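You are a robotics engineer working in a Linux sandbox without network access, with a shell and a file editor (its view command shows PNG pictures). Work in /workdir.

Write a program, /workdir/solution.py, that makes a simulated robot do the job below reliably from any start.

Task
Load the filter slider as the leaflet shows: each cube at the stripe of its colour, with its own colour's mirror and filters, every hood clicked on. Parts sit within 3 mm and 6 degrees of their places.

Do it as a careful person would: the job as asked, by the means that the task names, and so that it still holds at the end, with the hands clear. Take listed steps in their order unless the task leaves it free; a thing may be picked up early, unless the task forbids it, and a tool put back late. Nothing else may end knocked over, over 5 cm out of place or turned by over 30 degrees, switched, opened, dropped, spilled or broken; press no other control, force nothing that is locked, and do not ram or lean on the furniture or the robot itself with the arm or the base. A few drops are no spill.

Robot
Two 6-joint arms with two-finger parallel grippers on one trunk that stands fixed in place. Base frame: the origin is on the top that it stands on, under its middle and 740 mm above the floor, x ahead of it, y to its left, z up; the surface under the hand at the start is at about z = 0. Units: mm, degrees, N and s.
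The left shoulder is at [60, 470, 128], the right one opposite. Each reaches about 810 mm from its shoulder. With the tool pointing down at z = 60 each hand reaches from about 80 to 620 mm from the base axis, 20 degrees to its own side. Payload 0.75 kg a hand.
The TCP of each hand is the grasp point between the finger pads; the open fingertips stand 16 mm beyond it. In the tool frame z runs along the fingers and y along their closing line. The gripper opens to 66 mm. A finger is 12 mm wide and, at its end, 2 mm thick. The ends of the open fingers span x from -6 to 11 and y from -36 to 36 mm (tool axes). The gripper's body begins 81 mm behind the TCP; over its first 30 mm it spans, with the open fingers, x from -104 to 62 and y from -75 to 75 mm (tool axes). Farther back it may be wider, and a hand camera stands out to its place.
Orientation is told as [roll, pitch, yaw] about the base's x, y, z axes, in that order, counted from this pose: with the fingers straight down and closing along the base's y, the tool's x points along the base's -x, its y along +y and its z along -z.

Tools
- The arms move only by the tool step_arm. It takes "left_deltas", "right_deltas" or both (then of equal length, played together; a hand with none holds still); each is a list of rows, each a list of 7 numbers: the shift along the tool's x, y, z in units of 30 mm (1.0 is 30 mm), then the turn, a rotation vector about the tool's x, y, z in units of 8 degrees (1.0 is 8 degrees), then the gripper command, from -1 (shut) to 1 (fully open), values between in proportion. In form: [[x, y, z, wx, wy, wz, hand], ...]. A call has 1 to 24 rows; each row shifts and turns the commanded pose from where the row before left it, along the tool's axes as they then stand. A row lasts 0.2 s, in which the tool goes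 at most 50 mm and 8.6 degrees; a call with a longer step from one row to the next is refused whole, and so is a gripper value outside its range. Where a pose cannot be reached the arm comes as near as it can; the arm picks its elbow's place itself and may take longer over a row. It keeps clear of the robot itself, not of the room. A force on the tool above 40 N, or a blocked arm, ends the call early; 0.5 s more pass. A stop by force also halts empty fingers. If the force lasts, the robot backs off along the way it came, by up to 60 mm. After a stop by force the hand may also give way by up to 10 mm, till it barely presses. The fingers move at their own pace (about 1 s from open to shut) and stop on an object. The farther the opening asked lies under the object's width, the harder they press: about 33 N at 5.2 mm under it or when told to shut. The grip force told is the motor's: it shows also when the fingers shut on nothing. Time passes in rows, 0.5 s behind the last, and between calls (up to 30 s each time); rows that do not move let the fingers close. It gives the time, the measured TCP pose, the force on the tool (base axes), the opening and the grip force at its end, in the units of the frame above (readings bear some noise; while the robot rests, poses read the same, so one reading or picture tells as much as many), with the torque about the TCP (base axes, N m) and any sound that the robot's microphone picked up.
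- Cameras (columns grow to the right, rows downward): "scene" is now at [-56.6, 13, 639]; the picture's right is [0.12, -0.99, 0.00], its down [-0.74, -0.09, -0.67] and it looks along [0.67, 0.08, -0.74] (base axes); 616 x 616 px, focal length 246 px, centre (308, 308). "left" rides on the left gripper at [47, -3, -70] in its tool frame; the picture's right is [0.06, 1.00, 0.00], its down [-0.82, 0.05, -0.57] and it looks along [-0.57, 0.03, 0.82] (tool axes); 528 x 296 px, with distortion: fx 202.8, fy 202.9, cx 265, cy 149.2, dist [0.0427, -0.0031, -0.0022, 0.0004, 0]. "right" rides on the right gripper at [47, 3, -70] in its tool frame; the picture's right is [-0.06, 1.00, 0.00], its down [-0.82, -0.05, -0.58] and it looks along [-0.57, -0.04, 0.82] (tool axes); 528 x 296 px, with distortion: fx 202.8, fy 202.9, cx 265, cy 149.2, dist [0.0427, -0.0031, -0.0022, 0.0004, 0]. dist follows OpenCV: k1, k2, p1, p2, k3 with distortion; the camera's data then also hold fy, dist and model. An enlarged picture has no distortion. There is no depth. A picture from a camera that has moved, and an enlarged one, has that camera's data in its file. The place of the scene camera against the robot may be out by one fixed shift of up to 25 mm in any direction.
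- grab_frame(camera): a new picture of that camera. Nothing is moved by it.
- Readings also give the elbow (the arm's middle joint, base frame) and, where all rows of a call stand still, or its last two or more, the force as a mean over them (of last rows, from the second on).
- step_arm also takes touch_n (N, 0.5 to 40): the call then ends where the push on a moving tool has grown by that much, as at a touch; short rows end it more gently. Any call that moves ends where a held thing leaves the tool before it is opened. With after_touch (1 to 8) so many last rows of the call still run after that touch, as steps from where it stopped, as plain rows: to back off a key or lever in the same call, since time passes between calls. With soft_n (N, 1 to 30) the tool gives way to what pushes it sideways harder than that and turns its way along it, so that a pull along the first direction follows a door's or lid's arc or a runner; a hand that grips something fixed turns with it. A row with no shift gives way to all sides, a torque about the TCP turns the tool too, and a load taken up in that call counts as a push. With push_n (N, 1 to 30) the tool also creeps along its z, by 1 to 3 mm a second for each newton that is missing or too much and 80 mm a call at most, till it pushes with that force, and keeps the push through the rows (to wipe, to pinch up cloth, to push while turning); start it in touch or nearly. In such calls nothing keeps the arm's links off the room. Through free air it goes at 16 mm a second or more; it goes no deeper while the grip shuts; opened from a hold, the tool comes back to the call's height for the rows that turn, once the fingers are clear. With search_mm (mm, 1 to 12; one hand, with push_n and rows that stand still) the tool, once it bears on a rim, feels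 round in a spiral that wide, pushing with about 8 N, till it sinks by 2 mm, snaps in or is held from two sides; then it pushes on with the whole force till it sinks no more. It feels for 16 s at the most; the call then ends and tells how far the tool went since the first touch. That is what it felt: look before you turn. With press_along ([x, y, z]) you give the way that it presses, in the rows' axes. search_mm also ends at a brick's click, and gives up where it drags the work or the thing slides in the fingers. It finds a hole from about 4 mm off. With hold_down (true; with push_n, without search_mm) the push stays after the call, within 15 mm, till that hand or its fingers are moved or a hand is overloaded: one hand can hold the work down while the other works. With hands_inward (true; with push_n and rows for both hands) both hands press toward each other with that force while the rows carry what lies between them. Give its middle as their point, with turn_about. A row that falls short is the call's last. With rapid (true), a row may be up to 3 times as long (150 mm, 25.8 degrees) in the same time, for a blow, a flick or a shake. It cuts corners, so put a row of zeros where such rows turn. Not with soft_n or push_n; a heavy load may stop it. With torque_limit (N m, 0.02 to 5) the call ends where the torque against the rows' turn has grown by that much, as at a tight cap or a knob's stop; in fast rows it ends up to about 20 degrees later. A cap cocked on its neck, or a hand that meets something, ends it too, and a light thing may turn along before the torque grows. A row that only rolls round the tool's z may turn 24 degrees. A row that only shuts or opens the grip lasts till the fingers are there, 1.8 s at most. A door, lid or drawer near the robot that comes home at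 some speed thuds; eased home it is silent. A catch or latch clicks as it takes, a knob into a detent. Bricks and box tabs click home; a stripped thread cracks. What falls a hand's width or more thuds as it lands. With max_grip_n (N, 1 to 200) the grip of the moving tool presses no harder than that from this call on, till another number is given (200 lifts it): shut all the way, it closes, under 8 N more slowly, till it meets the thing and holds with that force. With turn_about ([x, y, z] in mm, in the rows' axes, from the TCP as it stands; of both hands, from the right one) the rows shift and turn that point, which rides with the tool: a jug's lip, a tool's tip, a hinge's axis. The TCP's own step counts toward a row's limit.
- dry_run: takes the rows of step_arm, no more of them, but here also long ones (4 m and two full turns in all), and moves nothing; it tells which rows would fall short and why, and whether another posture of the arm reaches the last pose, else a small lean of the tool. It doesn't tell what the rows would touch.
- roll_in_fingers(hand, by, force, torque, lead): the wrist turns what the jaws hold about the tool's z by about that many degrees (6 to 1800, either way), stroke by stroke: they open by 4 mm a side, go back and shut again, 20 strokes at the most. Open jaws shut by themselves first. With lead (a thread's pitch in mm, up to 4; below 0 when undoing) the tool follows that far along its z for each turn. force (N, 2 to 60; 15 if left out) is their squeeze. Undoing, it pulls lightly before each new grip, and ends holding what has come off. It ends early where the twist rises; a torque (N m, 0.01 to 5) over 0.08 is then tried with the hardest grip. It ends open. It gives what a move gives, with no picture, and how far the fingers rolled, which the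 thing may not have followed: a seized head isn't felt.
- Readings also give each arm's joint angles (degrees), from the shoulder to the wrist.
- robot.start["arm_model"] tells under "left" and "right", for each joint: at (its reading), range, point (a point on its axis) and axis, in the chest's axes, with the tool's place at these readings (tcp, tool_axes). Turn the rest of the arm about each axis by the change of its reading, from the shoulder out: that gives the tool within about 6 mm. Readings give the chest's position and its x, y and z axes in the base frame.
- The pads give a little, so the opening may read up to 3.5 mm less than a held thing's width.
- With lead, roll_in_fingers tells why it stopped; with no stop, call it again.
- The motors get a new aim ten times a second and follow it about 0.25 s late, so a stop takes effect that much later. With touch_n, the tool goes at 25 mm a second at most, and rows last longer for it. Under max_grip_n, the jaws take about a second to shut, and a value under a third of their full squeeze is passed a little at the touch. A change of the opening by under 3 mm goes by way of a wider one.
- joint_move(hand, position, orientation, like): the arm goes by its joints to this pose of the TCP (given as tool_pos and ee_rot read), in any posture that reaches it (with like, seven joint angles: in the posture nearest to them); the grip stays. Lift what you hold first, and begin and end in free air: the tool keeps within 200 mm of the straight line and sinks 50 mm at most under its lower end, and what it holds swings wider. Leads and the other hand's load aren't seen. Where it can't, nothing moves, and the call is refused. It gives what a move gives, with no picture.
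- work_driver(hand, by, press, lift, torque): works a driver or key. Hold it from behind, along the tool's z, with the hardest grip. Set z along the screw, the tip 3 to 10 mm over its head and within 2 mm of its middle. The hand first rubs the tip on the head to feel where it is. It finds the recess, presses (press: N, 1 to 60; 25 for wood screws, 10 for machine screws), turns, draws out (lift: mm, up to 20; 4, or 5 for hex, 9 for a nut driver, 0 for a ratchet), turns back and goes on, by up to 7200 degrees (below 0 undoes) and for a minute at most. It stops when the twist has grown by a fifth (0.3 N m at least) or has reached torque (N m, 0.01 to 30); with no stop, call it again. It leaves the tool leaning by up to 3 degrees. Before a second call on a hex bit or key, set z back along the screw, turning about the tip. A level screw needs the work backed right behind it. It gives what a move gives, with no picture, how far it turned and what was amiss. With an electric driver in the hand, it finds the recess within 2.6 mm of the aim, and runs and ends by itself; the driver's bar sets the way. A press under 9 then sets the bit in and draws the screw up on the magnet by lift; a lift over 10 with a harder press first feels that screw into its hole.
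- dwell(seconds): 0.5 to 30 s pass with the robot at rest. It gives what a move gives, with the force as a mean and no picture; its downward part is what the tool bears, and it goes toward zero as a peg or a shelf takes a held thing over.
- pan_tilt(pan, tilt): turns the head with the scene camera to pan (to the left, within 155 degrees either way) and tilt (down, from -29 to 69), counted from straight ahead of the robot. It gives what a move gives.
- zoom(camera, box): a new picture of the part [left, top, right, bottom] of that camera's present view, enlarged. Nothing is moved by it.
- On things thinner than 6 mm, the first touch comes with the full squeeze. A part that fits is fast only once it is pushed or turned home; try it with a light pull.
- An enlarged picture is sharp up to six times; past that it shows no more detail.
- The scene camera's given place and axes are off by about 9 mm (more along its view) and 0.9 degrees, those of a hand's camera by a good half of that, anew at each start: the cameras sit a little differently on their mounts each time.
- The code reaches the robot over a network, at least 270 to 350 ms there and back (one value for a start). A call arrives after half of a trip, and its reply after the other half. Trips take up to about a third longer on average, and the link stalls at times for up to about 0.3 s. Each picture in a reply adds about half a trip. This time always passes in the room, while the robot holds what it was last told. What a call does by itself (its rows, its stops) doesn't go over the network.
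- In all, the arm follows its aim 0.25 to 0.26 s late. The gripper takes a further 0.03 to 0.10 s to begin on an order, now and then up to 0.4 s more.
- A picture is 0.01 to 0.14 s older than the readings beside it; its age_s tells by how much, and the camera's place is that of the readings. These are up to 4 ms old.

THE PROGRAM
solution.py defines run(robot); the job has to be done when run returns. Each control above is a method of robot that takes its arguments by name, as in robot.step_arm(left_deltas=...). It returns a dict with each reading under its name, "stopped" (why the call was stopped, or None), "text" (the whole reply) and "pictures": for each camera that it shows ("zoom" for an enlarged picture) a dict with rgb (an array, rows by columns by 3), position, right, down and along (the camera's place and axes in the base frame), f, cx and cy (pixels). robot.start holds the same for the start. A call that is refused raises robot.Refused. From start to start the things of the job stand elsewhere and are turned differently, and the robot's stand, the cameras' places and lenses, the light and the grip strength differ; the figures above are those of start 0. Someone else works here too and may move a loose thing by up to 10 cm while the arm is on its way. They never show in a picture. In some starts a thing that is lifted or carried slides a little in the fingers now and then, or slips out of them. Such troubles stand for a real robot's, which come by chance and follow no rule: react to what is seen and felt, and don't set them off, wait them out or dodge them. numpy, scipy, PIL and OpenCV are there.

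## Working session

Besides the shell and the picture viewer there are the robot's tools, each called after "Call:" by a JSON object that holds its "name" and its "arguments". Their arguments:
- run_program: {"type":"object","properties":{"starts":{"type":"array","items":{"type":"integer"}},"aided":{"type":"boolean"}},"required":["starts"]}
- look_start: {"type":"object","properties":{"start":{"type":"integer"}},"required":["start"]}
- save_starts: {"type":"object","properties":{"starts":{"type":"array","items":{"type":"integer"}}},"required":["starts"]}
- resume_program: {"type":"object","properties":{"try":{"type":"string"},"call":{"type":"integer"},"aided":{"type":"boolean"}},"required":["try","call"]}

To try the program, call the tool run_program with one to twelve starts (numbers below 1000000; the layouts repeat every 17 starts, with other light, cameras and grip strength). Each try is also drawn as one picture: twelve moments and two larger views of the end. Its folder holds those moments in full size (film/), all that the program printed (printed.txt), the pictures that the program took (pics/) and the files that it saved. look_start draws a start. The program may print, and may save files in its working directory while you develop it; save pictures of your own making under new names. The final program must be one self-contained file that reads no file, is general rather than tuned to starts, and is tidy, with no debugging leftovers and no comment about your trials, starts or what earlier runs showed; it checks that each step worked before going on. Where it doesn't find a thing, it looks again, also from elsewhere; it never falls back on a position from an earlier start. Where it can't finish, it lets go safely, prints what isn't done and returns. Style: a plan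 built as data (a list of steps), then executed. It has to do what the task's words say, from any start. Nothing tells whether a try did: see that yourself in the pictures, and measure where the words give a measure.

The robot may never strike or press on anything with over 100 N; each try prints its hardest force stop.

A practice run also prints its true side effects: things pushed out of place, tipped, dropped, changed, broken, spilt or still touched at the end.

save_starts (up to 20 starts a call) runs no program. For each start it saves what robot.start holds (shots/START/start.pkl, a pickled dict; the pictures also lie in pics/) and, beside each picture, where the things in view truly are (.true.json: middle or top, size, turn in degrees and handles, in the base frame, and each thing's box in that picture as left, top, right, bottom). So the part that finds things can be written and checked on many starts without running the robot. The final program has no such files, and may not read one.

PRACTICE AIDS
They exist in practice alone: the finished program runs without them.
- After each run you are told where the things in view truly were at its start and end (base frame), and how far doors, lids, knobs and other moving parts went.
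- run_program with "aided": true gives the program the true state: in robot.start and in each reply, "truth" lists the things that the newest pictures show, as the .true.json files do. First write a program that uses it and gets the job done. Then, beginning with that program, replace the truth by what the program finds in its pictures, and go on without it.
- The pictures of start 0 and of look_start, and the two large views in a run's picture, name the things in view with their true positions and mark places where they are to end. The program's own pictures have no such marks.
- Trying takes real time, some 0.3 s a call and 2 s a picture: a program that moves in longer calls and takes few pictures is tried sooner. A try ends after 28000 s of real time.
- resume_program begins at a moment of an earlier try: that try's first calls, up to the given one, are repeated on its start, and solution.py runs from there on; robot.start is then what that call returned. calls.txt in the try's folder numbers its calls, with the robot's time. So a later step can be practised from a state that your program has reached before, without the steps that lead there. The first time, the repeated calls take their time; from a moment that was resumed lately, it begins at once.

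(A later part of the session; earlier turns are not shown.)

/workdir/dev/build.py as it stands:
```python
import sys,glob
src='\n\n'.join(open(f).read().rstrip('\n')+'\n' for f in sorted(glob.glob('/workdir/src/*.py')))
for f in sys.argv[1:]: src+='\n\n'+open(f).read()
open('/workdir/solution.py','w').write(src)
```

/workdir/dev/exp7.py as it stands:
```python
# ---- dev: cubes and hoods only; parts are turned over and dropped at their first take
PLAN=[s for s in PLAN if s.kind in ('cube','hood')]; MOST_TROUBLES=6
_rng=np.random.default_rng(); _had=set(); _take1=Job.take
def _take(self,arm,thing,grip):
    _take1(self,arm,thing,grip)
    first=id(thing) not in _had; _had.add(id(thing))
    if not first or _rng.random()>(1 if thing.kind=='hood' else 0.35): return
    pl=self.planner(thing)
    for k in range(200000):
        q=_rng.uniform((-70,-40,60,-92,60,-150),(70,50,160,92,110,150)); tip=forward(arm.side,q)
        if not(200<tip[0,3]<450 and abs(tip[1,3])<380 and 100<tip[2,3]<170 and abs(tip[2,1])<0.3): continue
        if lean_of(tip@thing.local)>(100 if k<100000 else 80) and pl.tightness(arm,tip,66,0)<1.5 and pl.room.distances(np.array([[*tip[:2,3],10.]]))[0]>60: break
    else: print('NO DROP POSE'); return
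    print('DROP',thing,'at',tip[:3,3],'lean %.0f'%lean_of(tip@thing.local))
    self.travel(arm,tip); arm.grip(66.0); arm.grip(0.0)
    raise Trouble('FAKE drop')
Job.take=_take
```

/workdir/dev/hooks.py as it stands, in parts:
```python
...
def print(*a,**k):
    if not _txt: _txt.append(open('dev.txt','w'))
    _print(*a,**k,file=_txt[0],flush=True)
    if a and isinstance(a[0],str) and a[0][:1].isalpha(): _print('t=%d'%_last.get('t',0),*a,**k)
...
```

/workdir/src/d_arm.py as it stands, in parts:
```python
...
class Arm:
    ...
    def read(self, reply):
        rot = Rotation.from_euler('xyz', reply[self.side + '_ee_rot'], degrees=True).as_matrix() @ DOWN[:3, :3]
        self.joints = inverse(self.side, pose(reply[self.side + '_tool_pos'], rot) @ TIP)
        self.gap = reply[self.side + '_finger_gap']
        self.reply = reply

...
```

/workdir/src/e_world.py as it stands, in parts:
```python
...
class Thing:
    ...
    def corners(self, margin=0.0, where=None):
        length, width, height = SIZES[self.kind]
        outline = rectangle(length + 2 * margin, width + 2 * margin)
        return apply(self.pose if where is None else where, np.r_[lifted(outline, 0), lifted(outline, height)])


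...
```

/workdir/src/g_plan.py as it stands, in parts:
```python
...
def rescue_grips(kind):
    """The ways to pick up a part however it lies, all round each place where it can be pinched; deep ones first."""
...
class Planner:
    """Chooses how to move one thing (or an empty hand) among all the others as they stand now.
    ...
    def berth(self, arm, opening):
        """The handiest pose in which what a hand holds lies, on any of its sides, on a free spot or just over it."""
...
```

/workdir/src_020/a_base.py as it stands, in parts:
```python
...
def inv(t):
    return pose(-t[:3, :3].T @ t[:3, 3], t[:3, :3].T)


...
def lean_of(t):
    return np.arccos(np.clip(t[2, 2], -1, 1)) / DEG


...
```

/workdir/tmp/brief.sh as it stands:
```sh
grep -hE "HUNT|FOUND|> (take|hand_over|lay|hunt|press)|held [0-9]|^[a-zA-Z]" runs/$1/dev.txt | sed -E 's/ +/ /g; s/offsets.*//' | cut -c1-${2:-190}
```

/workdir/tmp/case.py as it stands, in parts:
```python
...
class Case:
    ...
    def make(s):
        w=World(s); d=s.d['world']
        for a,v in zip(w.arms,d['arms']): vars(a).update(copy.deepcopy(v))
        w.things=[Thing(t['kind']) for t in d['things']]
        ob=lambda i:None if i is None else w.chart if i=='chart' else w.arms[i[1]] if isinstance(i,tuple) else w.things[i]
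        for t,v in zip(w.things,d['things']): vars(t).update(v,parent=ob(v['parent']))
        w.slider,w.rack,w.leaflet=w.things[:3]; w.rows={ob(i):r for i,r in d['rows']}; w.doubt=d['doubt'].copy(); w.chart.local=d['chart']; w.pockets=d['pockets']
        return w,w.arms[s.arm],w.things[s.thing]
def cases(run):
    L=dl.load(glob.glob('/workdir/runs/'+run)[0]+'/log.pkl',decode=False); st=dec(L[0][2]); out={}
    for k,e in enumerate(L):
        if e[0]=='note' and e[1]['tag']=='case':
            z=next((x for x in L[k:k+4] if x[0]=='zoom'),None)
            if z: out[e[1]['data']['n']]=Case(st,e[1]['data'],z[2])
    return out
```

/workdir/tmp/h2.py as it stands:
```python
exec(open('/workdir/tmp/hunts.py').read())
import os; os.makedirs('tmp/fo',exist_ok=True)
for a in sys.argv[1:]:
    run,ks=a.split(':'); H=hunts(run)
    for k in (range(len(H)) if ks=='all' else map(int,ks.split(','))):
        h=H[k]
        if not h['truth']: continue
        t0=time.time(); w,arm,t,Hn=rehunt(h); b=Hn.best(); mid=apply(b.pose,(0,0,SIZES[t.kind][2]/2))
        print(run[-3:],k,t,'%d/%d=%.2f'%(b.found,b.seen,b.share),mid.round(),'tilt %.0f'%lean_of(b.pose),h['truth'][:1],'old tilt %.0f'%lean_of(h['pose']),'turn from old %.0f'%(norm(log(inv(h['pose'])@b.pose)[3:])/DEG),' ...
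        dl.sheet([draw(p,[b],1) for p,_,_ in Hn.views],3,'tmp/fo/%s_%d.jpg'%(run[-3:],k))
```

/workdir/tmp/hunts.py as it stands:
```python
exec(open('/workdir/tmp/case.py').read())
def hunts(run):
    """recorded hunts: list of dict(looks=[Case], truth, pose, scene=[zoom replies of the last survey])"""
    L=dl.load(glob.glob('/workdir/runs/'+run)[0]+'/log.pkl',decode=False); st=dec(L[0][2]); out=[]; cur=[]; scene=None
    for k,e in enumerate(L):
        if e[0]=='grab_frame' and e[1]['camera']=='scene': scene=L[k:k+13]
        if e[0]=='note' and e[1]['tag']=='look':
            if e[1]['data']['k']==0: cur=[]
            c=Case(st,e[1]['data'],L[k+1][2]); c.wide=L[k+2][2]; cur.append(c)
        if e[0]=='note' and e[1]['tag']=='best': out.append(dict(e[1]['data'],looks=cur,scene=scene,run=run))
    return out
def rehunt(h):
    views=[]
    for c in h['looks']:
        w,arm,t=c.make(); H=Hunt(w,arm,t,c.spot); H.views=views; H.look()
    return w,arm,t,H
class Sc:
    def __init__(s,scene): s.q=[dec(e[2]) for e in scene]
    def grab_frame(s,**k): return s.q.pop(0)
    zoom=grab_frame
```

```bash
cd /workdir; sed -i '2a wrap=lambda a,p:(a+p/2)%p-p/2' tmp/sv2.py; (python tmp/sv2.py 100 101 102 103 104 105 106 107 108 > tmp/r3.txt 2>&1 &) ; python tmp/sv2.py 109 110 111 112 113 114 115 116; sleep 30; cat tmp/r3.txt; tail -2 tmp/r1.txt
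```

```text
109 39s off [ -6.5 -10.2  -0. ] dev [1.6 1.1 0.6] shares [10  9 10  9  9  9 10 10 10] leaf [417. 189.] gnbmrwrmbwbngwrngm
110 37s off [-18.5 -12.   -0.6] dev [4.7 1.2 0.6] shares [10  8 10 10  9 10 10  9  9] leaf [573. -54.] gnbmrwrmbwbngwrngm
111 36s off [ 1.5 -0.5  0.2] dev [5.4 1.4 0.8] shares [10  8 10  9 10  9 10 10 10] leaf [496.  71.] gnbmrwrmbwbngwrngm
112 39s off [-18.   11.9   0.9] dev [12.   2.3  0.4] shares [10  8 10  9  9  9  9 10  9] leaf [447.   8.] gnbmrwrmbwbngwrngm
113 36s off [-5.1 -3.9 -0.8] dev [5.2 2.5 0.7] shares [10  8 10 10 10  8 10 10 10] leaf [377. 114.] gnbmrwrmbwbngwrngm
114 35s off [ 4.3 -4.8  0.1] dev [2.5 0.7 0.8] shares [10  9 10  9 10 10 10 10 10] leaf [585.  26.] gnbmrwrmbwbngwrngm
115 36s off [-0.  -3.4  0.7] dev [4.1 2.  0.8] shares [10  9 10  9 10  9 10 10 10] leaf [574.  67.] gnbmrwrmbwbngwrngm
116 34s off [-1.9 -2.  -0.1] dev [2.9 1.9 0.5] shares [10  9 10  9 10  9 10 10 10] leaf [508.   1.] gnbmrwrmbwbngwrngm
454 MB
100 36s off [-19.9  -0.8  -0.2] dev [4.5 2.3 1. ] shares [10  9 10  9  9 10 10 10 10] leaf [504.  34.] gnbmrwrmbwbngwrngm
101 37s off [ -6.2 -22.7   0.1] dev [2.7 1.  0.8] shares [10  8 10 10  9  9 10  9 10] leaf [464.  65.] gnbmrwrmbwbngwrngm
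102 37s off [-16.2  -6.1  -0.8] dev [2.9 1.  1.1] shares [10  9 10 10  9 10 10 10 10] leaf [521. 175.] gnbmrwrmbwbngwrngm
103 34s off [ 1.  -9.3  0.5] dev [4.  1.  0.5] shares [10  9 10  9 10 10 10 10 10] leaf [437. 149.] gnbmrwrmbwbngwrngm
104 36s off [ 6.3 16.5 -0.1] dev [2.7 0.9 0.6] shares [10  8 10 10 10 10 10 10 10] leaf [430. -38.] gnbmrwrmbwbngwrngm
105 35s off [2.9 2.8 0.9] dev [10.7  3.7  0.7] shares [10 10 10 10  9 10 10 10 10] leaf [493.  -4.] gnbmrwrmbwbngwrngm
106 35s off [-8.3  6.7 -0.7] dev [2.1 1.8 0.7] shares [10  9 10  9  9  9 10 10 10] leaf [457. 152.] gnbmrwrmbwbngwrngm
107 35s off [ -7.3 -10.3  -0.8] dev [11.1  4.8  0.7] shares [10  8 10 10 10 10 10 10 10] leaf [575.  50.] gnbmrwrmbwbngwrngm
108 29s off [-24.6   1.4   1.5] dev [12.   3.4  0.8] shares [10  8 10  9 10 10 10 10 10] leaf [341. 274.] gnbmrwrmbwbngwrngm
452 MB
242 3 blue cube 1356/1586=0.85 [ 323. -439.   32.] tilt 119 [([332.0, -440.0, 30.0], 119)] old tilt 119 turn from old 0 198s
242 5 hood 832/903=0.92 [ 199. -363.   28.] tilt 89 [([206.0, -365.0, 28.0], 90)] old tilt 89 turn from old 3 10s
```

```bash
cd /workdir; grep -h HUNT runs/018_start23*/dev.txt | cut -c1-140 | cat -n; cat > tmp/be1.py <<'E'
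exec(open('/workdir/tmp/case.py').read())
C=cases('020_start241')
w,arm,t=C[58].make()
for kind in ('hood','mirror','cube'):
  t=[x for x in w.things if x.kind==kind][0] if kind!='hood' else t
  keep=t.parent,t.local
  G=rescue_grips(kind); rng=np.random.default_rng(0)
  for k in rng.choice(len(G),8):
    g=G[k]; t.parent=arm; t.local=inv(g.tip); t0=time.time()
    try:
        wh=Planner(w,t,[],0).berth(arm,g.release); tip=wh@g.tip
        print(kind,g.width,'low %.0f'%t.corners(0,wh)[:,2].min(),tip[:3,3],'lean %.0f'%(180-lean_of(tip)),wh[2,:3],'%.1fs'%(time.time()-t0))
    except Trouble as e: print(kind,g.width,e)
  t.parent,t.local=keep
E
python tmp/be1.py
```

```text
     1	     HUNT 74 [351.96 127.79] 5 views 938/1283=0.73 [331.16 114.31  35.3 ] tilt 0 truth [([333.0, 112.0, 37.0], 0)] 53s
     2	     HUNT 98 [217.08 275.79] 5 views 948/1110=0.85 [206.9  280.3   18.81] tilt 90 truth [([212.0, 279.0, 20.0], 90)] 13s
     3	     HUNT 120 [217.58 194.62] 5 views 1222/1501=0.81 [208.24 186.73   2.23] tilt 91 truth [([213.0, 187.0, 3.0], 90)] 13s
     4	     HUNT 149 [265.36 177.14] 5 views 1229/1512=0.81 [267.25 195.03   0.71] tilt 91 truth [([271.0, 192.0, 3.0], 90)] 14s
     5	     HUNT 191 [375.29  76.55] 5 views 625/988=0.63 [352.    66.99  52.02] tilt 37 truth [([353.0, 68.0, 54.0], 38)] 47s
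     6	     HUNT 225 [ 480.95 -329.26] 5 views 1122/1218=0.92 [ 476.01 -323.83   15.1 ] tilt 2 truth [([481.0, -331.0, 19.0], 0)] 6s
     7	     HUNT 1 [ 306. -206.] 4 views 767/839=0.91 [ 297.32 -201.53   17.2 ] tilt 1 truth [([292.0, -200.0, 19.0], 0)] 6s
     8	     HUNT 9 [306.47 -99.64] 4 views 380/582=0.65 [304.58 -99.88  28.74] tilt 173 truth [([298.0, -97.0, 30.0], 173)] 76s
     9	     HUNT 31 [349.32 -23.63] 4 views 0/0=0.00 [ 0.  0. 18.] tilt 0 truth [] 47s
    10	     HUNT 32 [ 313.15 -155.58] 4 views 1048/1506=0.70 [ 295.26 -149.63   33.99] tilt 57 truth [([293.0, -148.0, 35.0], 57)] 79s
    11	     HUNT 41 [261.1   12.63] 5 views 1783/2238=0.80 [250.59  10.6   24.23] tilt 19 truth [([247.0, 12.0, 26.0], 19)] 101s
    12	     HUNT 56 [308.95 -83.03] 4 views 974/1353=0.72 [ 302.59 -108.36   62.12] tilt 0 truth [([300.0, -107.0, 63.0], 0), ([298.0, -96.0, 27.0]
    13	     HUNT 83 [354.27 325.34] 5 views 0/0=0.00 [ 0.  0. 22.] tilt 0 truth [] 28s
    14	     HUNT 84 [320.97  61.06] 5 views 892/1250=0.71 [317.42  73.48  66.63] tilt 0 truth [([315.0, 73.0, 67.0], 0)] 57s
    15	     HUNT 99 [269.08  56.14] 5 views 1135/1452=0.78 [261.92  49.69   8.6 ] tilt 97 truth [([260.0, 49.0, 10.0], 96), ([318.0, 62.0, 37.0], 0
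    16	     HUNT 108 [239.5  341.16] 4 views 0/0=0.00 [ 0.  0. 22.] tilt 0 truth [] 22s
    17	     HUNT 109 [269.64 476.13] 5 views 1395/1528=0.91 [268.76 496.66   0.24] tilt 90 truth [([268.0, 494.0, 3.0], 90)] 9s
    18	     HUNT 133 [239.38 341.43] 4 views 0/0=0.00 [ 0.  0. 22.] tilt 0 truth [] 21s
    19	     HUNT 134 [311.41 -14.64] 5 views 651/1037=0.63 [310.78 -15.6   54.39] tilt 50 truth [([308.0, -18.0, 55.0], 50)] 51s
    20	     HUNT 159 [191.33 170.67] 5 views 1251/1395=0.90 [185.83 188.4    1.56] tilt 90 truth [([184.0, 188.0, 3.0], 90)] 6s
    21	     HUNT 180 [365.35 221.45] 5 views 989/1272=0.78 [366.51 241.97  18.77] tilt 91 truth [([365.0, 242.0, 20.0], 90)] 38s
    22	     HUNT 200 [248.33  92.7 ] 5 views 1182/1389=0.85 [255.77  92.26  20.54] tilt 0 truth [([255.0, 92.0, 22.0], 0)] 11s
    23	     HUNT 215 [311.41 176.49] 5 views 1288/1458=0.88 [307.2  174.48  20.84] tilt 0 truth [([305.0, 174.0, 22.0], 0)] 14s
    24	     HUNT 239 [ 277.79 -216.46] 4 views 935/960=0.97 [ 278.37 -215.17   16.97] tilt 0 truth [([277.0, -216.0, 19.0], 0)] 11s
hood 56 low 2 [ 141.77 -155.25   36.06] lean 30 [0. 1. 0.] 2.3s
hood 56 low 2 [410.   -44.95  30.95] lean 45 [ 0.  0. -1.] 3.9s
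hood 56 low 2 [176.97 -95.97  34.95] lean 45 [-1.  0.  0.] 3.9s
hood 56 low 2 [370.  13.  30.] lean 30 [ 0. -1.  0.] 2.4s
hood 56 low 2 [ 170. -100.   15.] lean 0 [0. 0. 1.] 2.3s
hood 56 low 2 [ 161.26 -166.5    30.  ] lean 30 [-1.  0.  0.] 2.4s
hood 56 low 2 [410. -53.  30.] lean 45 [1. 0. 0.] 3.9s
hood 56 low 2 [370.  13.  30.] lean 30 [-1.  0.  0.] 2.6s
mirror 34 low 2 [ 150. -160.   39.] lean 45 [ 0.  0. -1.] 4.1s
mirror 34 low 2 [ 116.5  -116.25    3.63] lean 30 [0. 1. 0.] 2.2s
mirror 44 low 2 [ 150.52 -182.      2.57] lean 15 [ 0. -1.  0.] 2.9s
mirror 44 low 12 [ 150.3  -109.88    9.67] lean 15 [0. 1. 0.] 2.8s
mirror 5 low 2 [ 156.5  -148.74   39.  ] lean 0 [ 0.  0. -1.] 2.3s
mirror 34 low 2 [ 147.83 -158.75   28.67] lean 30 [ 0.  0. -1.] 2.9s
mirror 5 low 2 [ 188. -160.   14.] lean 0 [-1.  0.  0.] 2.5s
mirror 34 low 12 [ 137.62 -152.85    9.67] lean 15 [0. 1. 0.] 2.8s
cube 56 low 2 [ 141.77 -155.25   36.06] lean 30 [0. 1. 0.] 2.5s
cube 56 low 2 [410.   -44.95  29.95] lean 45 [ 0.  0. -1.] 4.6s
cube 56 low 2 [125.97 -53.03  34.95] lean 45 [-1.  0.  0.] 4.4s
cube 56 low 2 [181.26 -93.5   30.  ] lean 30 [ 0. -1.  0.] 2.4s
cube 56 low 2 [ 150. -160.   15.] lean 0 [0. 0. 1.] 2.5s
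cube 56 low 2 [ 161.26 -166.5    30.  ] lean 30 [-1.  0.  0.] 2.6s
cube 56 low 2 [410. -53.  30.] lean 45 [1. 0. 0.] 4.3s
cube 56 low 2 [181.26 -93.5   30.  ] lean 30 [-1.  0.  0.] 2.4s
```

```bash
cd /workdir; (python tmp/h2.py 018_start230:0,1,3,4 > tmp/r1.txt 2>&1 &); python tmp/h2.py 018_start231:7,8,12,14; sleep 5; cat tmp/r1.txt
```

```text
231 7 green mirror 892/1250=0.71 [317.  73.  67.] tilt 0 [([315.0, 73.0, 67.0], 0)] old tilt 0 turn from old 0 83s
231 8 blue mirror 1135/1452=0.78 [262.  50.   9.] tilt 97 [([260.0, 49.0, 10.0], 96)] old tilt 97 turn from old 0 91s
231 12 blue mirror 647/1037=0.62 [311. -16.  54.] tilt 50 [([308.0, -18.0, 55.0], 50)] old tilt 50 turn from old 0 104s
231 14 blue narrow filter 989/1272=0.78 [367. 242.  19.] tilt 91 [([365.0, 242.0, 20.0], 90)] old tilt 91 turn from old 0 65s
230 0 red narrow filter 946/1283=0.74 [331. 114.  35.] tilt 0 [([333.0, 112.0, 37.0], 0)] old tilt 0 turn from old 0 83s
230 1 blue narrow filter 948/1110=0.85 [207. 280.  19.] tilt 90 [([212.0, 279.0, 20.0], 90)] old tilt 90 turn from old 0 22s
230 3 green wide filter 1230/1512=0.81 [267. 195.   1.] tilt 91 [([271.0, 192.0, 3.0], 90)] old tilt 91 turn from old 0 24s
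230 4 hood 625/953=0.66 [352.  67.  52.] tilt 38 [([353.0, 68.0, 54.0], 38)] old tilt 37 turn from old 2 86s
```

```bash
cd /workdir; cp -r src src_021; python dev/build.py dev/hooks.py dev/exp7.py; python -c "import ast;ast.parse(open('solution.py').read())"; python -m pyflakes --version 2>/dev/null
```

```text
(no output)
```

Call:
{"name": "run_program", "arguments": {"starts": [244,245,246,247], "aided": true}}

```text
start 244: the program ran to its end; ended at 1514 s after 636 calls; force stops 0; side effects: none; picture: runs/021_start244/film.png
truly, at the start (base frame, mm): filter slider middle [190.0, 166.0, 13.0], turned -91.0 degrees; filter cube middle [253.0, -207.0, 18.0], turned -16.0 degrees; mirror middle [206.0, 425.0, 27.0], turned -93.0 degrees; narrow filter middle [251.0, 363.0, 27.0], turned -93.0 degrees; wide filter middle [254.0, 423.0, 27.0], turned -93.0 degrees; filter cube middle [389.0, -288.0, 18.0], turned -176.0 degrees; mirror middle [299.0, 361.0, 27.0], turned -93.0 degrees; narrow filter middle [209.0, 485.0, 27.0], turned -93.0 degrees; wide filter middle [305.0, 481.0, 27.0], turned -93.0 degrees; filter cube middle [201.0, -42.0, 18.0], turned 157.0 degrees; mirror middle [257.0, 483.0, 27.0], turned -93.0 degrees; narrow filter middle [302.0, 421.0, 27.0], turned -93.0 degrees; wide filter middle [203.0, 365.0, 27.0], turned -93.0 degrees; light hood middle [338.0, -81.0, 19.0], turned 77.0 degrees; light hood middle [432.0, -54.0, 19.0], turned -25.0 degrees; light hood middle [356.0, -173.0, 19.0], turned 48.0 degrees
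truly, at the end (base frame, mm): filter slider middle [190.0, 166.0, 13.0], turned -91.0 degrees; filter cube middle [198.0, 256.0, 27.0], turned -91.0 degrees; mirror middle [206.0, 425.0, 27.0], turned -93.0 degrees; narrow filter middle [251.0, 363.0, 27.0], turned -93.0 degrees; wide filter middle [254.0, 423.0, 27.0], turned -93.0 degrees; filter cube middle [196.0, 178.0, 27.0], turned -91.0 degrees; mirror middle [299.0, 361.0, 27.0], turned -93.0 degrees; narrow filter middle [209.0, 485.0, 27.0], turned -93.0 degrees; wide filter middle [305.0, 481.0, 27.0], turned -93.0 degrees; filter cube middle [194.0, 101.0, 27.0], turned -91.0 degrees; mirror middle [257.0, 483.0, 27.0], turned -93.0 degrees; narrow filter middle [302.0, 421.0, 27.0], turned -93.0 degrees; wide filter middle [203.0, 365.0, 27.0], turned -93.0 degrees; light hood middle [194.0, 101.0, 58.0], turned -1.0 degrees; light hood middle [196.0, 178.0, 58.0], turned -2.0 degrees; light hood middle [198.0, 256.0, 58.0], turned -1.0 degrees
t=77 NO DROP POSE
t=173 DROP green cube at [ 407.49 -259.68  141.15] lean 82
t=206 green cube: the right arm was stopped: stopped in row 15 (right hand): the held thing left the tool; the commanded pose is now the measured one
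t=470 blue cube: the left arm was stopped: stopped in row 10 (left hand): the held thing left the tool; the commanded pose is now the measured one
t=627 DROP hood at [ 426.18 -251.87  151.86] lean 82
t=672 red hood: FAKE drop
t=887 DROP hood at [ 390.78 -288.07  117.82] lean 101
t=916 green hood: FAKE drop
t=1165 DROP hood at [ 243.15 -143.29  153.11] lean 103
t=1178 blue hood: FAKE drop
t=1513 The slider is loaded.

start 245: the program ran to its end; ended at 1464 s after 614 calls; force stops 0; side effects: none; picture: runs/021_start245/film.png
truly, at the start (base frame, mm): filter slider middle [209.0, 116.0, 13.0], turned -94.0 degrees; filter cube middle [109.0, -152.0, 18.0], turned -64.0 degrees; mirror middle [244.0, 408.0, 27.0], turned -78.0 degrees; narrow filter middle [304.0, 360.0, 27.0], turned -78.0 degrees; wide filter middle [291.0, 418.0, 27.0], turned -78.0 degrees; filter cube middle [98.0, -311.0, 18.0], turned -120.0 degrees; mirror middle [351.0, 370.0, 27.0], turned -78.0 degrees; narrow filter middle [232.0, 467.0, 27.0], turned -78.0 degrees; wide filter middle [326.0, 487.0, 27.0], turned -78.0 degrees; filter cube middle [315.0, 46.0, 18.0], turned 154.0 degrees; mirror middle [279.0, 477.0, 27.0], turned -78.0 degrees; narrow filter middle [338.0, 428.0, 27.0], turned -78.0 degrees; wide filter middle [257.0, 349.0, 27.0], turned -78.0 degrees; light hood middle [342.0, -39.0, 19.0], turned -98.0 degrees; light hood middle [458.0, -122.0, 19.0], turned 10.0 degrees; light hood middle [331.0, -205.0, 19.0], turned -176.0 degrees
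truly, at the end (base frame, mm): filter slider middle [209.0, 116.0, 13.0], turned -94.0 degrees; filter cube middle [221.0, 207.0, 27.0], turned -94.0 degrees; mirror middle [244.0, 408.0, 27.0], turned -78.0 degrees; narrow filter middle [304.0, 360.0, 27.0], turned -78.0 degrees; wide filter middle [291.0, 418.0, 27.0], turned -78.0 degrees; filter cube middle [216.0, 129.0, 27.0], turned -94.0 degrees; mirror middle [351.0, 370.0, 27.0], turned -78.0 degrees; narrow filter middle [232.0, 467.0, 27.0], turned -78.0 degrees; wide filter middle [326.0, 487.0, 27.0], turned -78.0 degrees; filter cube middle [210.0, 51.0, 27.0], turned -94.0 degrees; mirror middle [279.0, 477.0, 27.0], turned -78.0 degrees; narrow filter middle [338.0, 428.0, 27.0], turned -78.0 degrees; wide filter middle [257.0, 349.0, 27.0], turned -78.0 degrees; light hood middle [210.0, 51.0, 58.0], turned 176.0 degrees; light hood middle [216.0, 129.0, 58.0], turned 176.0 degrees; light hood middle [221.0, 207.0, 58.0], turned -4.0 degrees
t=80 NO DROP POSE
t=221 green cube: the green cube does not show where it was expected
t=538 DROP hood at [ 347.01 -347.14  116.3 ] lean 80
t=582 red hood: FAKE drop
t=696 red hood: the right arm was stopped: stopped in row 10 (right hand): the held thing left the tool; the commanded pose is now the measured one
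t=940 DROP hood at [ 312.69 -339.85  132.25] lean 101
t=978 green hood: FAKE drop
t=1232 DROP hood at [ 326.48 -109.23  153.78] lean 83
t=1272 blue hood: FAKE drop
t=1463 The slider is loaded.

start 246: the program ran to its end; ended at 1737 s after 758 calls; force stops 0; side effects: none; picture: runs/021_start246/film.png
truly, at the start (base frame, mm): filter slider middle [288.0, -10.0, 13.0], turned 18.0 degrees; filter cube middle [236.0, -344.0, 18.0], turned 150.0 degrees; mirror middle [395.0, 265.0, 27.0], turned -114.0 degrees; narrow filter middle [414.0, 191.0, 27.0], turned -114.0 degrees; wide filter middle [438.0, 246.0, 27.0], turned -114.0 degrees; filter cube middle [257.0, -488.0, 18.0], turned 103.0 degrees; mirror middle [458.0, 171.0, 27.0], turned -114.0 degrees; narrow filter middle [419.0, 320.0, 27.0], turned -114.0 degrees; wide filter middle [507.0, 281.0, 27.0], turned -114.0 degrees; filter cube middle [177.0, -204.0, 18.0], turned 53.0 degrees; mirror middle [463.0, 300.0, 27.0], turned -114.0 degrees; narrow filter middle [482.0, 226.0, 27.0], turned -114.0 degrees; wide filter middle [370.0, 210.0, 27.0], turned -114.0 degrees; light hood middle [533.0, -93.0, 19.0], turned 94.0 degrees; light hood middle [467.0, -289.0, 19.0], turned -90.0 degrees; light hood middle [451.0, -406.0, 19.0], turned -45.0 degrees
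truly, at the end (base frame, mm): filter slider middle [288.0, -10.0, 13.0], turned 18.0 degrees; filter cube middle [200.0, -32.0, 27.0], turned 18.0 degrees; mirror middle [395.0, 265.0, 27.0], turned -114.0 degrees; narrow filter middle [414.0, 191.0, 27.0], turned -114.0 degrees; wide filter middle [438.0, 246.0, 27.0], turned -114.0 degrees; filter cube middle [274.0, -8.0, 27.0], turned 18.0 degrees; mirror middle [458.0, 171.0, 27.0], turned -114.0 degrees; narrow filter middle [419.0, 320.0, 27.0], turned -114.0 degrees; wide filter middle [507.0, 281.0, 27.0], turned -114.0 degrees; filter cube middle [349.0, 15.0, 27.0], turned 18.0 degrees; mirror middle [463.0, 300.0, 27.0], turned -114.0 degrees; narrow filter middle [482.0, 226.0, 27.0], turned -114.0 degrees; wide filter middle [370.0, 210.0, 27.0], turned -114.0 degrees; light hood middle [349.0, 15.0, 58.0], turned -162.0 degrees; light hood middle [274.0, -8.0, 58.0], turned 17.0 degrees; light hood middle [200.0, -32.0, 58.0], turned 17.0 degrees
t=76 DROP red cube at [ 370.89 -145.9   158.8 ] lean 110
t=96 red cube: FAKE drop
t=336 DROP green cube at [ 360.35 -170.62  165.9 ] lean 88
t=377 green cube: FAKE drop
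t=625 DROP blue cube at [ 228.37 -231.76  115.48] lean 85
t=660 blue cube: FAKE drop
t=889 DROP hood at [449.47 -75.43 150.55] lean 101
t=903 red hood: the right arm was stopped: stopped in row 11 (right hand): the held thing left the tool; the commanded pose is now the measured one
t=1132 DROP hood at [ 227.22 -309.19  150.91] lean 100
t=1165 green hood: FAKE drop
t=1385 blue hood: the right arm was stopped: stopped in row 10 (right hand): the held thing left the tool; the commanded pose is now the measured one
t=1462 DROP hood at [ 375.08 -369.68  147.32] lean 101
t=1484 blue hood: FAKE drop
t=1736 The slider is loaded.

start 247: the program ran to its end; ended at 1862 s after 824 calls; force stops 0; side effects: fs hood red was dropped, not set down; fs hood blue was dropped, not set down; fs hood green was dropped, not set down; fs cube blue was dropped, not set down; picture: runs/021_start247/film.png
truly, at the start (base frame, mm): filter slider middle [305.0, 80.0, 13.0], turned -1.0 degrees; filter cube middle [315.0, -271.0, 18.0], turned -15.0 degrees; mirror middle [171.0, 313.0, 27.0], turned -97.0 degrees; narrow filter middle [211.0, 247.0, 27.0], turned -97.0 degrees; wide filter middle [219.0, 306.0, 27.0], turned -97.0 degrees; filter cube middle [329.0, -449.0, 18.0], turned 33.0 degrees; mirror middle [259.0, 241.0, 27.0], turned -97.0 degrees; narrow filter middle [178.0, 372.0, 27.0], turned -97.0 degrees; wide filter middle [274.0, 360.0, 27.0], turned -97.0 degrees; filter cube middle [402.0, -33.0, 18.0], turned -157.0 degrees; mirror middle [226.0, 366.0, 27.0], turned -97.0 degrees; narrow filter middle [266.0, 300.0, 27.0], turned -97.0 degrees; wide filter middle [163.0, 253.0, 27.0], turned -97.0 degrees; light hood middle [299.0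, -63.0, 19.0], turned 8.0 degrees; light hood middle [458.0, -207.0, 19.0], turned 55.0 degrees; light hood middle [497.0, -348.0, 19.0], turned -114.0 degrees
truly, at the end (base frame, mm): filter slider middle [305.0, 80.0, 13.0], turned -1.0 degrees; filter cube middle [214.0, 87.0, 27.0], turned 0.0 degrees; mirror middle [171.0, 313.0, 27.0], turned -97.0 degrees; narrow filter middle [211.0, 247.0, 27.0], turned -97.0 degrees; wide filter middle [219.0, 306.0, 27.0], turned -97.0 degrees; filter cube middle [293.0, 86.0, 27.0], turned 0.0 degrees; mirror middle [259.0, 241.0, 27.0], turned -97.0 degrees; narrow filter middle [178.0, 372.0, 27.0], turned -97.0 degrees; wide filter middle [274.0, 360.0, 27.0], turned -97.0 degrees; filter cube middle [371.0, 86.0, 27.0], turned 0.0 degrees; mirror middle [226.0, 366.0, 27.0], turned -97.0 degrees; narrow filter middle [266.0, 300.0, 27.0], turned -97.0 degrees; wide filter middle [163.0, 253.0, 27.0], turned -97.0 degrees; light hood middle [371.0, 86.0, 58.0], turned 90.0 degrees; light hood middle [293.0, 86.0, 58.0], turned -90.0 degrees; light hood middle [214.0, 87.0, 58.0], turned -180.0 degrees
t=70 red cube: the red cube does not show where it was expected
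t=376 DROP blue cube at [ 308.01 -354.33  143.84] lean 87
t=413 blue cube: FAKE drop
t=594 blue cube: the left arm was stopped: stopped in row 6 (left hand): the held thing left the tool; the commanded pose is now the measured one
t=805 DROP hood at [356.23 299.55 169.4 ] lean 95
t=849 red hood: FAKE drop
t=1182 DROP hood at [ 221.96 -209.08  161.29] lean 101
t=1195 green hood: FAKE drop
t=1458 DROP hood at [ 363.2  -339.17  168.48] lean 104
t=1483 blue hood: FAKE drop
t=1629 blue hood: the right hand stays 12 mm short of its goal
t=1861 The slider is loaded.
```

```bash
cd /workdir; for s in 244 245 246 247; do echo == $s; sh tmp/brief.sh 021_start$s 150 | grep -v "^ held" ; done
```

```text
== 244
 > take left red cube P[ 0. 0. 13. 0. 0. -1.] w 56 t=13
NO DROP POSE
 > take right green cube P[ 0. 0. 13. -0. 0. -1.] w 56 t=145
DROP green cube at [ 407.49 -259.68 141.15] lean 82
green cube: the right arm was stopped: stopped in row 15 (right hand): the held thing left the tool; the commanded pose is now the measured one
 > hunt green cube t=213
 HUNT 14 [ 374.63 -269.83] 5 views 1795/2028=0.89 [ 373.42 -259.8 26.04] tilt 90 truth [([377.0, -256.0, 28.0], 90)] 26s
 FOUND green cube [ 355.58 -257.47 28.04] up [-0. -1. 0.]
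 > take right green cube R[ 0. 0. 13. 0. 1. 0.] w 56 t=258
 > hand_over right left green cube P[ 0. 0. 13.7 -0.1 0. -1. ] w 56 t=318
 > take right blue cube P[ 0. 0. 13. 0. 0. -1.] w 56 t=393
 > lay right blue cube t=422
 > take left blue cube P[ 0. 0. 13. 0. 0. -1.] w 56 t=440
blue cube: the left arm was stopped: stopped in row 10 (left hand): the held thing left the tool; the commanded pose is now the measured one
 > hunt blue cube t=480
 HUNT 35 [234.73 -40.91] 4 views 1698/1883=0.90 [229.75 -42.64 16.22] tilt 1 truth [([232.0, -38.0, 18.0], 0)] 15s
 FOUND blue cube [229.75 -42.64 0. ] up [0. 0. 1.]
 > take left blue cube P[ 0. 0. 13. -0. 0. -1.] w 56 t=518
 > take right hood P[ 0. 0. 6.5 -0. -0. -1. ] w 56 t=595
DROP hood at [ 426.18 -251.87 151.86] lean 82
red hood: FAKE drop
 > hunt hood t=685
 HUNT 49 [ 434.16 -254.8 ] 5 views 0/0=0.00 [ 0. 0. 18.5] tilt 0 truth [] 0s
 HUNT 50 [357.49 -94.02] 4 views 931/963=0.97 [358.68 -96.08 16.62] tilt 0 truth [([363.0, -91.0, 19.0], 0)] 11s
 FOUND hood [358.7 -96.07 0. ] up [0. 0. 1.]
 > take right hood P[ 0. 0. 7.2 -0.1 0. -1. ] w 56 t=766
 > take right hood P[ 0. 0. 7.2 0. 0.1 -1. ] w 56 t=851
DROP hood at [ 390.78 -288.07 117.82] lean 101
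green hood: FAKE drop
 > hunt hood t=927
 HUNT 67 [ 505.06 -340.36] 5 views 1917/2098=0.91 [ 500.83 -339.75 17.42] tilt 149 truth [([508.0, -332.0, 20.0], 150)] 39s
 FOUND hood [ 492.83 -334.81 35.85] up [-0.51 -0. -0.86]
 > take right hood R[ 0. 0. 13. 0.7 0. 0.7] w 56 t=972
 > hand_over right left hood P[ 0. 0. 7.2 0. 0.1 -1. ] w 56 t=1026
 > take right hood P[ 0. 0. 6.5 0. 0. -1. ] w 56 t=1132
DROP hood at [ 243.15 -143.29 153.11] lean 103
blue hood: FAKE drop
 > hunt hood t=1190
 HUNT 89 [ 238.84 -137.99] 4 views 0/0=0.00 [ 0. 0. 18.5] tilt 0 truth [] 0s
 HUNT 90 [ 453.14 -160.83] 5 views 1981/2199=0.90 [ 449.2 -162.73 17. ] tilt 179 truth [([453.0, -156.0, 19.0], 180)] 9s
 FOUND hood [ 449.11 -162.72 36.25] up [-0. -0. -1.]
 > take right hood R[ 0. 0. 13. -0. 0. 1.] w 56 t=1268
 > hand_over right left hood R[ 0. 7. 13. -0. -1. -0.] w 56 t=1306
 > hand_over left right hood P[ 0. 0. 6.5 -0. 0. -1. ] w 56 t=1343
 > lay right hood t=1390
 > take left hood P[ 0. 0. 6.5 0. 0. -1. ] w 56 t=1408
The slider is loaded.
== 245
 > take left red cube P[ 0. 0. 13. 0. 0. -1.] w 56 t=16
NO DROP POSE
 > take right green cube P[ 0. 0. 13.7 0.1 -0. -1. ] w 56 t=142
 > lay right green cube t=175
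 > take left green cube P[ 0. 0. 13. 0. 0. -1.] w 56 t=198
green cube: the green cube does not show where it was expected
 > take right green cube P[ 0. 0. 13. 0. 0. -1.] w 56 t=236
 > lay right green cube t=276
 > take left green cube P[ 0. 0. 13. 0. 0. -1.] w 56 t=297
 > take right blue cube P[ 0. 0. 13. -0. 0. -1.] w 56 t=378
 > lay right blue cube t=407
 > take left blue cube P[ 0. 0. 13. -0. 0. -1.] w 56 t=432
 > take right hood P[ 0. 0. 6.5 0. 0. -1. ] w 56 t=510
DROP hood at [ 347.01 -347.14 116.3 ] lean 80
red hood: FAKE drop
 > hunt hood t=592
 HUNT 46 [ 325.39 -455.46] 5 views 892/1334=0.67 [ 321.56 -448.93 26.24] tilt 92 truth [([318.0, -442.0, 28.0], 90)] 42s
 FOUND hood [ 322.22 -430.45 28.17] up [-1. 0. -0.]
 > take right hood R[ 0. 0. 13. 1. 0. 0.] w 56 t=636
 > hand_over right left hood P[ 0. 0. 7.2 0. 0.1 -1. ] w 56 t=687
red hood: the right arm was stopped: stopped in row 10 (right hand): the held thing left the tool; the commanded pose is now the measured one
 > hunt hood t=704
 HUNT 51 [ 303.19 -362.87] 4 views 1444/1772=0.81 [ 301.23 -353.8 17.6 ] tilt 178 truth [([298.0, -359.0, 19.0], 180)] 7s
 FOUND hood [ 301.13 -353.9 36.1 ] up [-0. 0. -1.]
 > take right hood R[ 0. 0. 13. -0. 0. 1.] w 56 t=741
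 > hand_over right left hood R[ 0. 7. 13. -0. -1. -0.] w 56 t=773
 > hand_over left right hood P[ 0. 0. 6.5 -0. 0. -1. ] w 56 t=809
 > take right hood P[ 0. 0. 6.5 -0. -0. -1. ] w 56 t=912
DROP hood at [ 312.69 -339.85 132.25] lean 101
green hood: FAKE drop
 > hunt hood t=989
 HUNT 75 [ 438.17 -334.23] 5 views 1841/2181=0.84 [ 432.79 -333.96 17.74] tilt 179 truth [([432.0, -333.0, 19.0], 180)] 9s
 FOUND hood [ 432.75 -333.9 36.24] up [-0. -0. -1.]
 > take right hood R[ 0. 0. 13. -0. 0. 1.] w 56 t=1033
 > hand_over right left hood R[ 0. 7. 13. -0. -1. -0.] w 56 t=1067
 > hand_over left right hood P[ 0. 0. 8.5 -0.4 0. -0.9] w 56 t=1105
 > take right hood P[ 0. 0. 6.5 0. 0. -1. ] w 56 t=1204
DROP hood at [ 326.48 -109.23 153.78] lean 83
blue hood: FAKE drop
 > hunt hood t=1283
 HUNT 100 [ 346.06 -210.37] 5 views 962/1080=0.89 [ 345.43 -202.16 27.44] tilt 89 truth [([343.0, -202.0, 28.0], 90)] 8s
 FOUND hood [ 343.45 -220.55 28.15] up [-1. -0. 0.]
 > take right hood R[ 0. 0. 13. 1. 0. 0.] w 56 t=1329
 > hand_over right left hood P[ 0. 0. 7.2 0. 0.1 -1. ] w 56 t=1364
The slider is loaded.
== 246
 > take right red cube P[ 0. 0. 13.7 0. 0.1 -1. ] w 56 t=17
DROP red cube at [ 370.89 -145.9 158.8 ] lean 110
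red cube: FAKE drop
 > hunt red cube t=108
 HUNT 5 [417.02 -45.84] 3 views 1023/1149=0.89 [406.53 -51.55 26.96] tilt 90 truth [([410.0, -49.0, 28.0], 90)] 13s
 FOUND red cube [423.22 -44.8 28.21] up [ 0. 1. -0.]
 > take right red cube R[ 0. 0. 13. -0. -1. -0.] w 56 t=140
 > hand_over right left red cube P[ 0. 0. 13. -0. 0. -1.] w 56 t=185
 > lay left red cube t=227
 > take left red cube P[ 0. 0. 13. -0. 0. -1.] w 56 t=246
 > take right green cube P[ 0. 0. 13. 0. 0. -1.] w 56 t=308
DROP green cube at [ 360.35 -170.62 165.9 ] lean 88
green cube: FAKE drop
 > hunt green cube t=386
 HUNT 29 [ 283.41 -216.52] 4 views 996/1183=0.84 [ 276.42 -213.9 16.43] tilt 179 truth [([279.0, -212.0, 18.0], 180)] 19s
 FOUND green cube [ 276.42 -213.9 36.18] up [-0. 0. -1.]
 > take right green cube R[-0. -1.8 6.2 0. 0.3 1. ] w 56 t=423
 > hand_over right left green cube P[ 0. 0. 15.6 0. 0.5 -0.8] w 56 t=464
 > lay left green cube t=503
 > take left green cube P[ 0. 0. 13. -0. 0. -1.] w 56 t=528
 > take right blue cube P[ 0. 0. 13. 0. 0. -1.] w 56 t=594
DROP blue cube at [ 228.37 -231.76 115.48] lean 85
blue cube: FAKE drop
 > hunt blue cube t=671
 HUNT 51 [ 229.39 -282.14] 5 views 1573/1726=0.91 [ 216.14 -268.16 27.28] tilt 90 truth [([219.0, -265.0, 28.0], 90)] 18s
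 FOUND blue cube [ 198.15 -267.86 28.03] up [ 1. -0. -0.]
 > take right blue cube R[ 0. 0. 13. -1. 0. -0.] w 56 t=713
 > hand_over right left blue cube P[ 0. 0. 13. -0. -0. -1.] w 56 t=759
 > take right hood P[ 0. 0. 7.9 0.3 0. -1. ] w 56 t=861
DROP hood at [449.47 -75.43 150.55] lean 101
red hood: the right arm was stopped: stopped in row 11 (right hand): the held thing left the tool; the commanded pose is now the measured one
 > hunt hood t=911
 HUNT 70 [371.92 -61.59] 4 views 1441/1785=0.81 [364.34 -60.7 19.15] tilt 176 truth [([367.0, -58.0, 19.0], 175)] 10s
 FOUND hood [364.43 -60.99 39.89] up [-0. 0. -1.]
 > take right hood R[ 0. 0. 13. -0. 0. 1.] w 56 t=950
 > hand_over right left hood R[ 0. 7. 13. -0. -1. -0.] w 56 t=991
 > hand_over left right hood P[ 0. 0. 6.5 -0. 0. -1. ] w 56 t=1029
 > take right hood P[ 0. 0. 6.5 0. 0. -1. ] w 56 t=1111
DROP hood at [ 227.22 -309.19 150.91] lean 100
green hood: FAKE drop
 > hunt hood t=1175
 HUNT 94 [ 340.34 -244.09] 5 views 1614/1829=0.88 [ 378.44 -263.59 19.41] tilt 150 truth [([380.0, -262.0, 20.0], 150)] 42s
 FOUND hood [ 369.08 -263.73 35.87] up [-0.51 0.01 -0.86]
 > take right hood R[ 0. 0. 13. 0.7 0. 0.7] w 56 t=1219
 > hand_over right left hood P[ 0. 0. 7.2 -0. -0.1 -1. ] w 56 t=1273
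 > take right hood P[ 0. 0. 6.5 0. 0. -1. ] w 56 t=1358
blue hood: the right arm was stopped: stopped in row 10 (right hand): the held thing left the tool; the commanded pose is now the measured one
 > hunt hood t=1392
 HUNT 113 [ 444.32 -406.97] 5 views 1232/1275=0.97 [ 447.91 -407.33 17.13] tilt 1 truth [([448.0, -407.0, 19.0], 0)] 8s
 FOUND hood [ 447.97 -407.3 0. ] up [0. 0. 1.]
 > take right hood P[ 0. 0. 6.5 -0. 0. -1. ] w 56 t=1434
DROP hood at [ 375.08 -369.68 147.32] lean 101
blue hood: FAKE drop
 > hunt hood t=1494
 HUNT 118 [ 374.91 -361.57] 4 views 0/0=0.00 [ 0. 0. 18.5] tilt 0 truth [] 0s
 HUNT 119 [ 449.56 -473.09] 5 views 1842/2101=0.88 [ 447.53 -470.58 18.35] tilt 150 truth [([451.0, -467.0, 20.0], 150)] 39s
 FOUND hood [ 455.56 -475.36 36.06] up [-0.51 0.01 -0.86]
 > take right hood R[ 0. 0. 13. 0.7 0. 0.7] w 56 t=1566
 > hand_over right left hood P[ 0. 0. 6.5 -0. -0. -1. ] w 56 t=1627
The slider is loaded.
== 247
 > take left red cube P[ 0. 0. 14.4 0. 0.3 -1. ] w 56 t=18
red cube: the red cube does not show where it was expected
 > take right red cube P[ 0. 0. 13. 0. 0. -1.] w 56 t=82
 > lay right red cube t=122
 > take left red cube P[ 0. 0. 13. -0. -0. -1.] w 56 t=146
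 > take right green cube P[ 0. 0. 13. 0. 0. -1.] w 56 t=214
 > lay right green cube t=243
 > take left green cube P[ 0. 0. 13. 0. 0. -1.] w 56 t=265
 > take right blue cube P[ 0. 0. 13.7 0. 0.1 -1. ] w 56 t=350
DROP blue cube at [ 308.01 -354.33 143.84] lean 87
blue cube: FAKE drop
 > hunt blue cube t=423
 HUNT 40 [ 285.36 -470.17] 4 views 1346/1565=0.86 [ 285.57 -459.16 26.77] tilt 90 truth [([283.0, -464.0, 28.0], 90)] 16s
 FOUND blue cube [ 285.42 -477.16 28.02] up [ 0. 1. -0.]
 > take right blue cube R[ 0. 0. 13. -0. -1. -0.] w 56 t=458
 > hand_over right left blue cube P[ 0. 0. 13. -0. 0. -1.] w 56 t=505
 > lay left blue cube t=549
 > take left blue cube P[ 0. 0. 13. -0. 0. -1.] w 56 t=569
blue cube: the left arm was stopped: stopped in row 6 (left hand): the held thing left the tool; the commanded pose is now the measured one
 > hunt blue cube t=604
 HUNT 53 [115.33 -0.03] 5 views 1937/2289=0.85 [112.21 -2.93 14.91] tilt 0 truth [([114.0, -3.0, 18.0], 0)] 23s
 FOUND blue cube [112.21 -2.93 0. ] up [0. 0. 1.]
 > take left blue cube P[ 0. 0. 13.7 0.1 -0. -1. ] w 56 t=682
 > take left hood P[ 0. 0. 7.2 -0. -0.1 -1. ] w 56 t=781
DROP hood at [356.23 299.55 169.4 ] lean 95
red hood: FAKE drop
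 > hunt hood t=860
 HUNT 67 [361.18 305.91] 5 views 0/0=0.00 [ 0. 0. 18.5] tilt 0 truth [] 1s
 HUNT 68 [452.2 176.8] 5 views 873/1050=0.83 [459.5 176.8 29.44] tilt 90 truth [([462.0, 177.0, 28.0], 90)] 45s
 FOUND hood [460.05 158.31 28.21] up [-1. 0. -0.]
 > take left hood R[ 0. 0. 13. 1. 0. 0.] w 56 t=944
 > hand_over left right hood P[ 0. 0. 7.2 -0. -0.1 -1. ] w 56 t=1008
 > lay right hood t=1057
 > take left hood P[ 0. 0. 6.5 0. 0. -1. ] w 56 t=1075
 > take right hood P[ 0. 0. 6.5 0. 0. -1. ] w 56 t=1151
DROP hood at [ 221.96 -209.08 161.29] lean 101
green hood: FAKE drop
 > hunt hood t=1207
 HUNT 92 [ 221.57 -205.37] 4 views 0/0=0.00 [ 0. 0. 18.5] tilt 0 truth [] 0s
 HUNT 93 [ 401.77 -258.45] 5 views 1127/1220=0.92 [ 399.56 -256.29 15.1 ] tilt 2 truth [([402.0, -261.0, 19.0], 0)] 9s
 FOUND hood [ 399.45 -256.26 0. ] up [0. 0. 1.]
 > take right hood P[ 0. 0. 6.5 0. 0. -1. ] w 56 t=1283
 > lay right hood t=1323
 > take left hood P[ 0. 0. 6.5 0. 0. -1. ] w 56 t=1342
 > take right hood P[ 0. 0. 7.2 0. 0.1 -1. ] w 56 t=1428
DROP hood at [ 363.2 -339.17 168.48] lean 104
blue hood: FAKE drop
 > hunt hood t=1494
 HUNT 115 [ 366.95 -344.38] 5 views 0/0=0.00 [ 0. 0. 18.5] tilt 0 truth [] 0s
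 HUNT 116 [ 191.38 -365.02] 5 views 891/1079=0.83 [ 186.67 -357.29 27.66] tilt 90 truth [([188.0, -362.0, 28.0], 90)] 8s
 FOUND hood [ 178.08 -340.9 28.19] up [-1. -0. -0.]
 > take right hood R[ 0. 0. 13. 1. 0. 0.] w 56 t=1594
blue hood: the right hand stays 12 mm short of its goal
 > hunt hood t=1639
 HUNT 120 [ 191.59 -365.09] 5 views 797/878=0.91 [ 185.9 -358.23 27.06] tilt 89 truth [([188.0, -362.0, 28.0], 90)] 8s
 FOUND hood [ 177.47 -341.76 28.24] up [-1. -0. 0.]
 > take right hood R[ 0. 0. 13. 1. 0. 0.3] w 56 t=1701
 > hand_over right left hood P[ 0. 0. 6.5 -0. -0. -1. ] w 56 t=1740
The slider is loaded.
```

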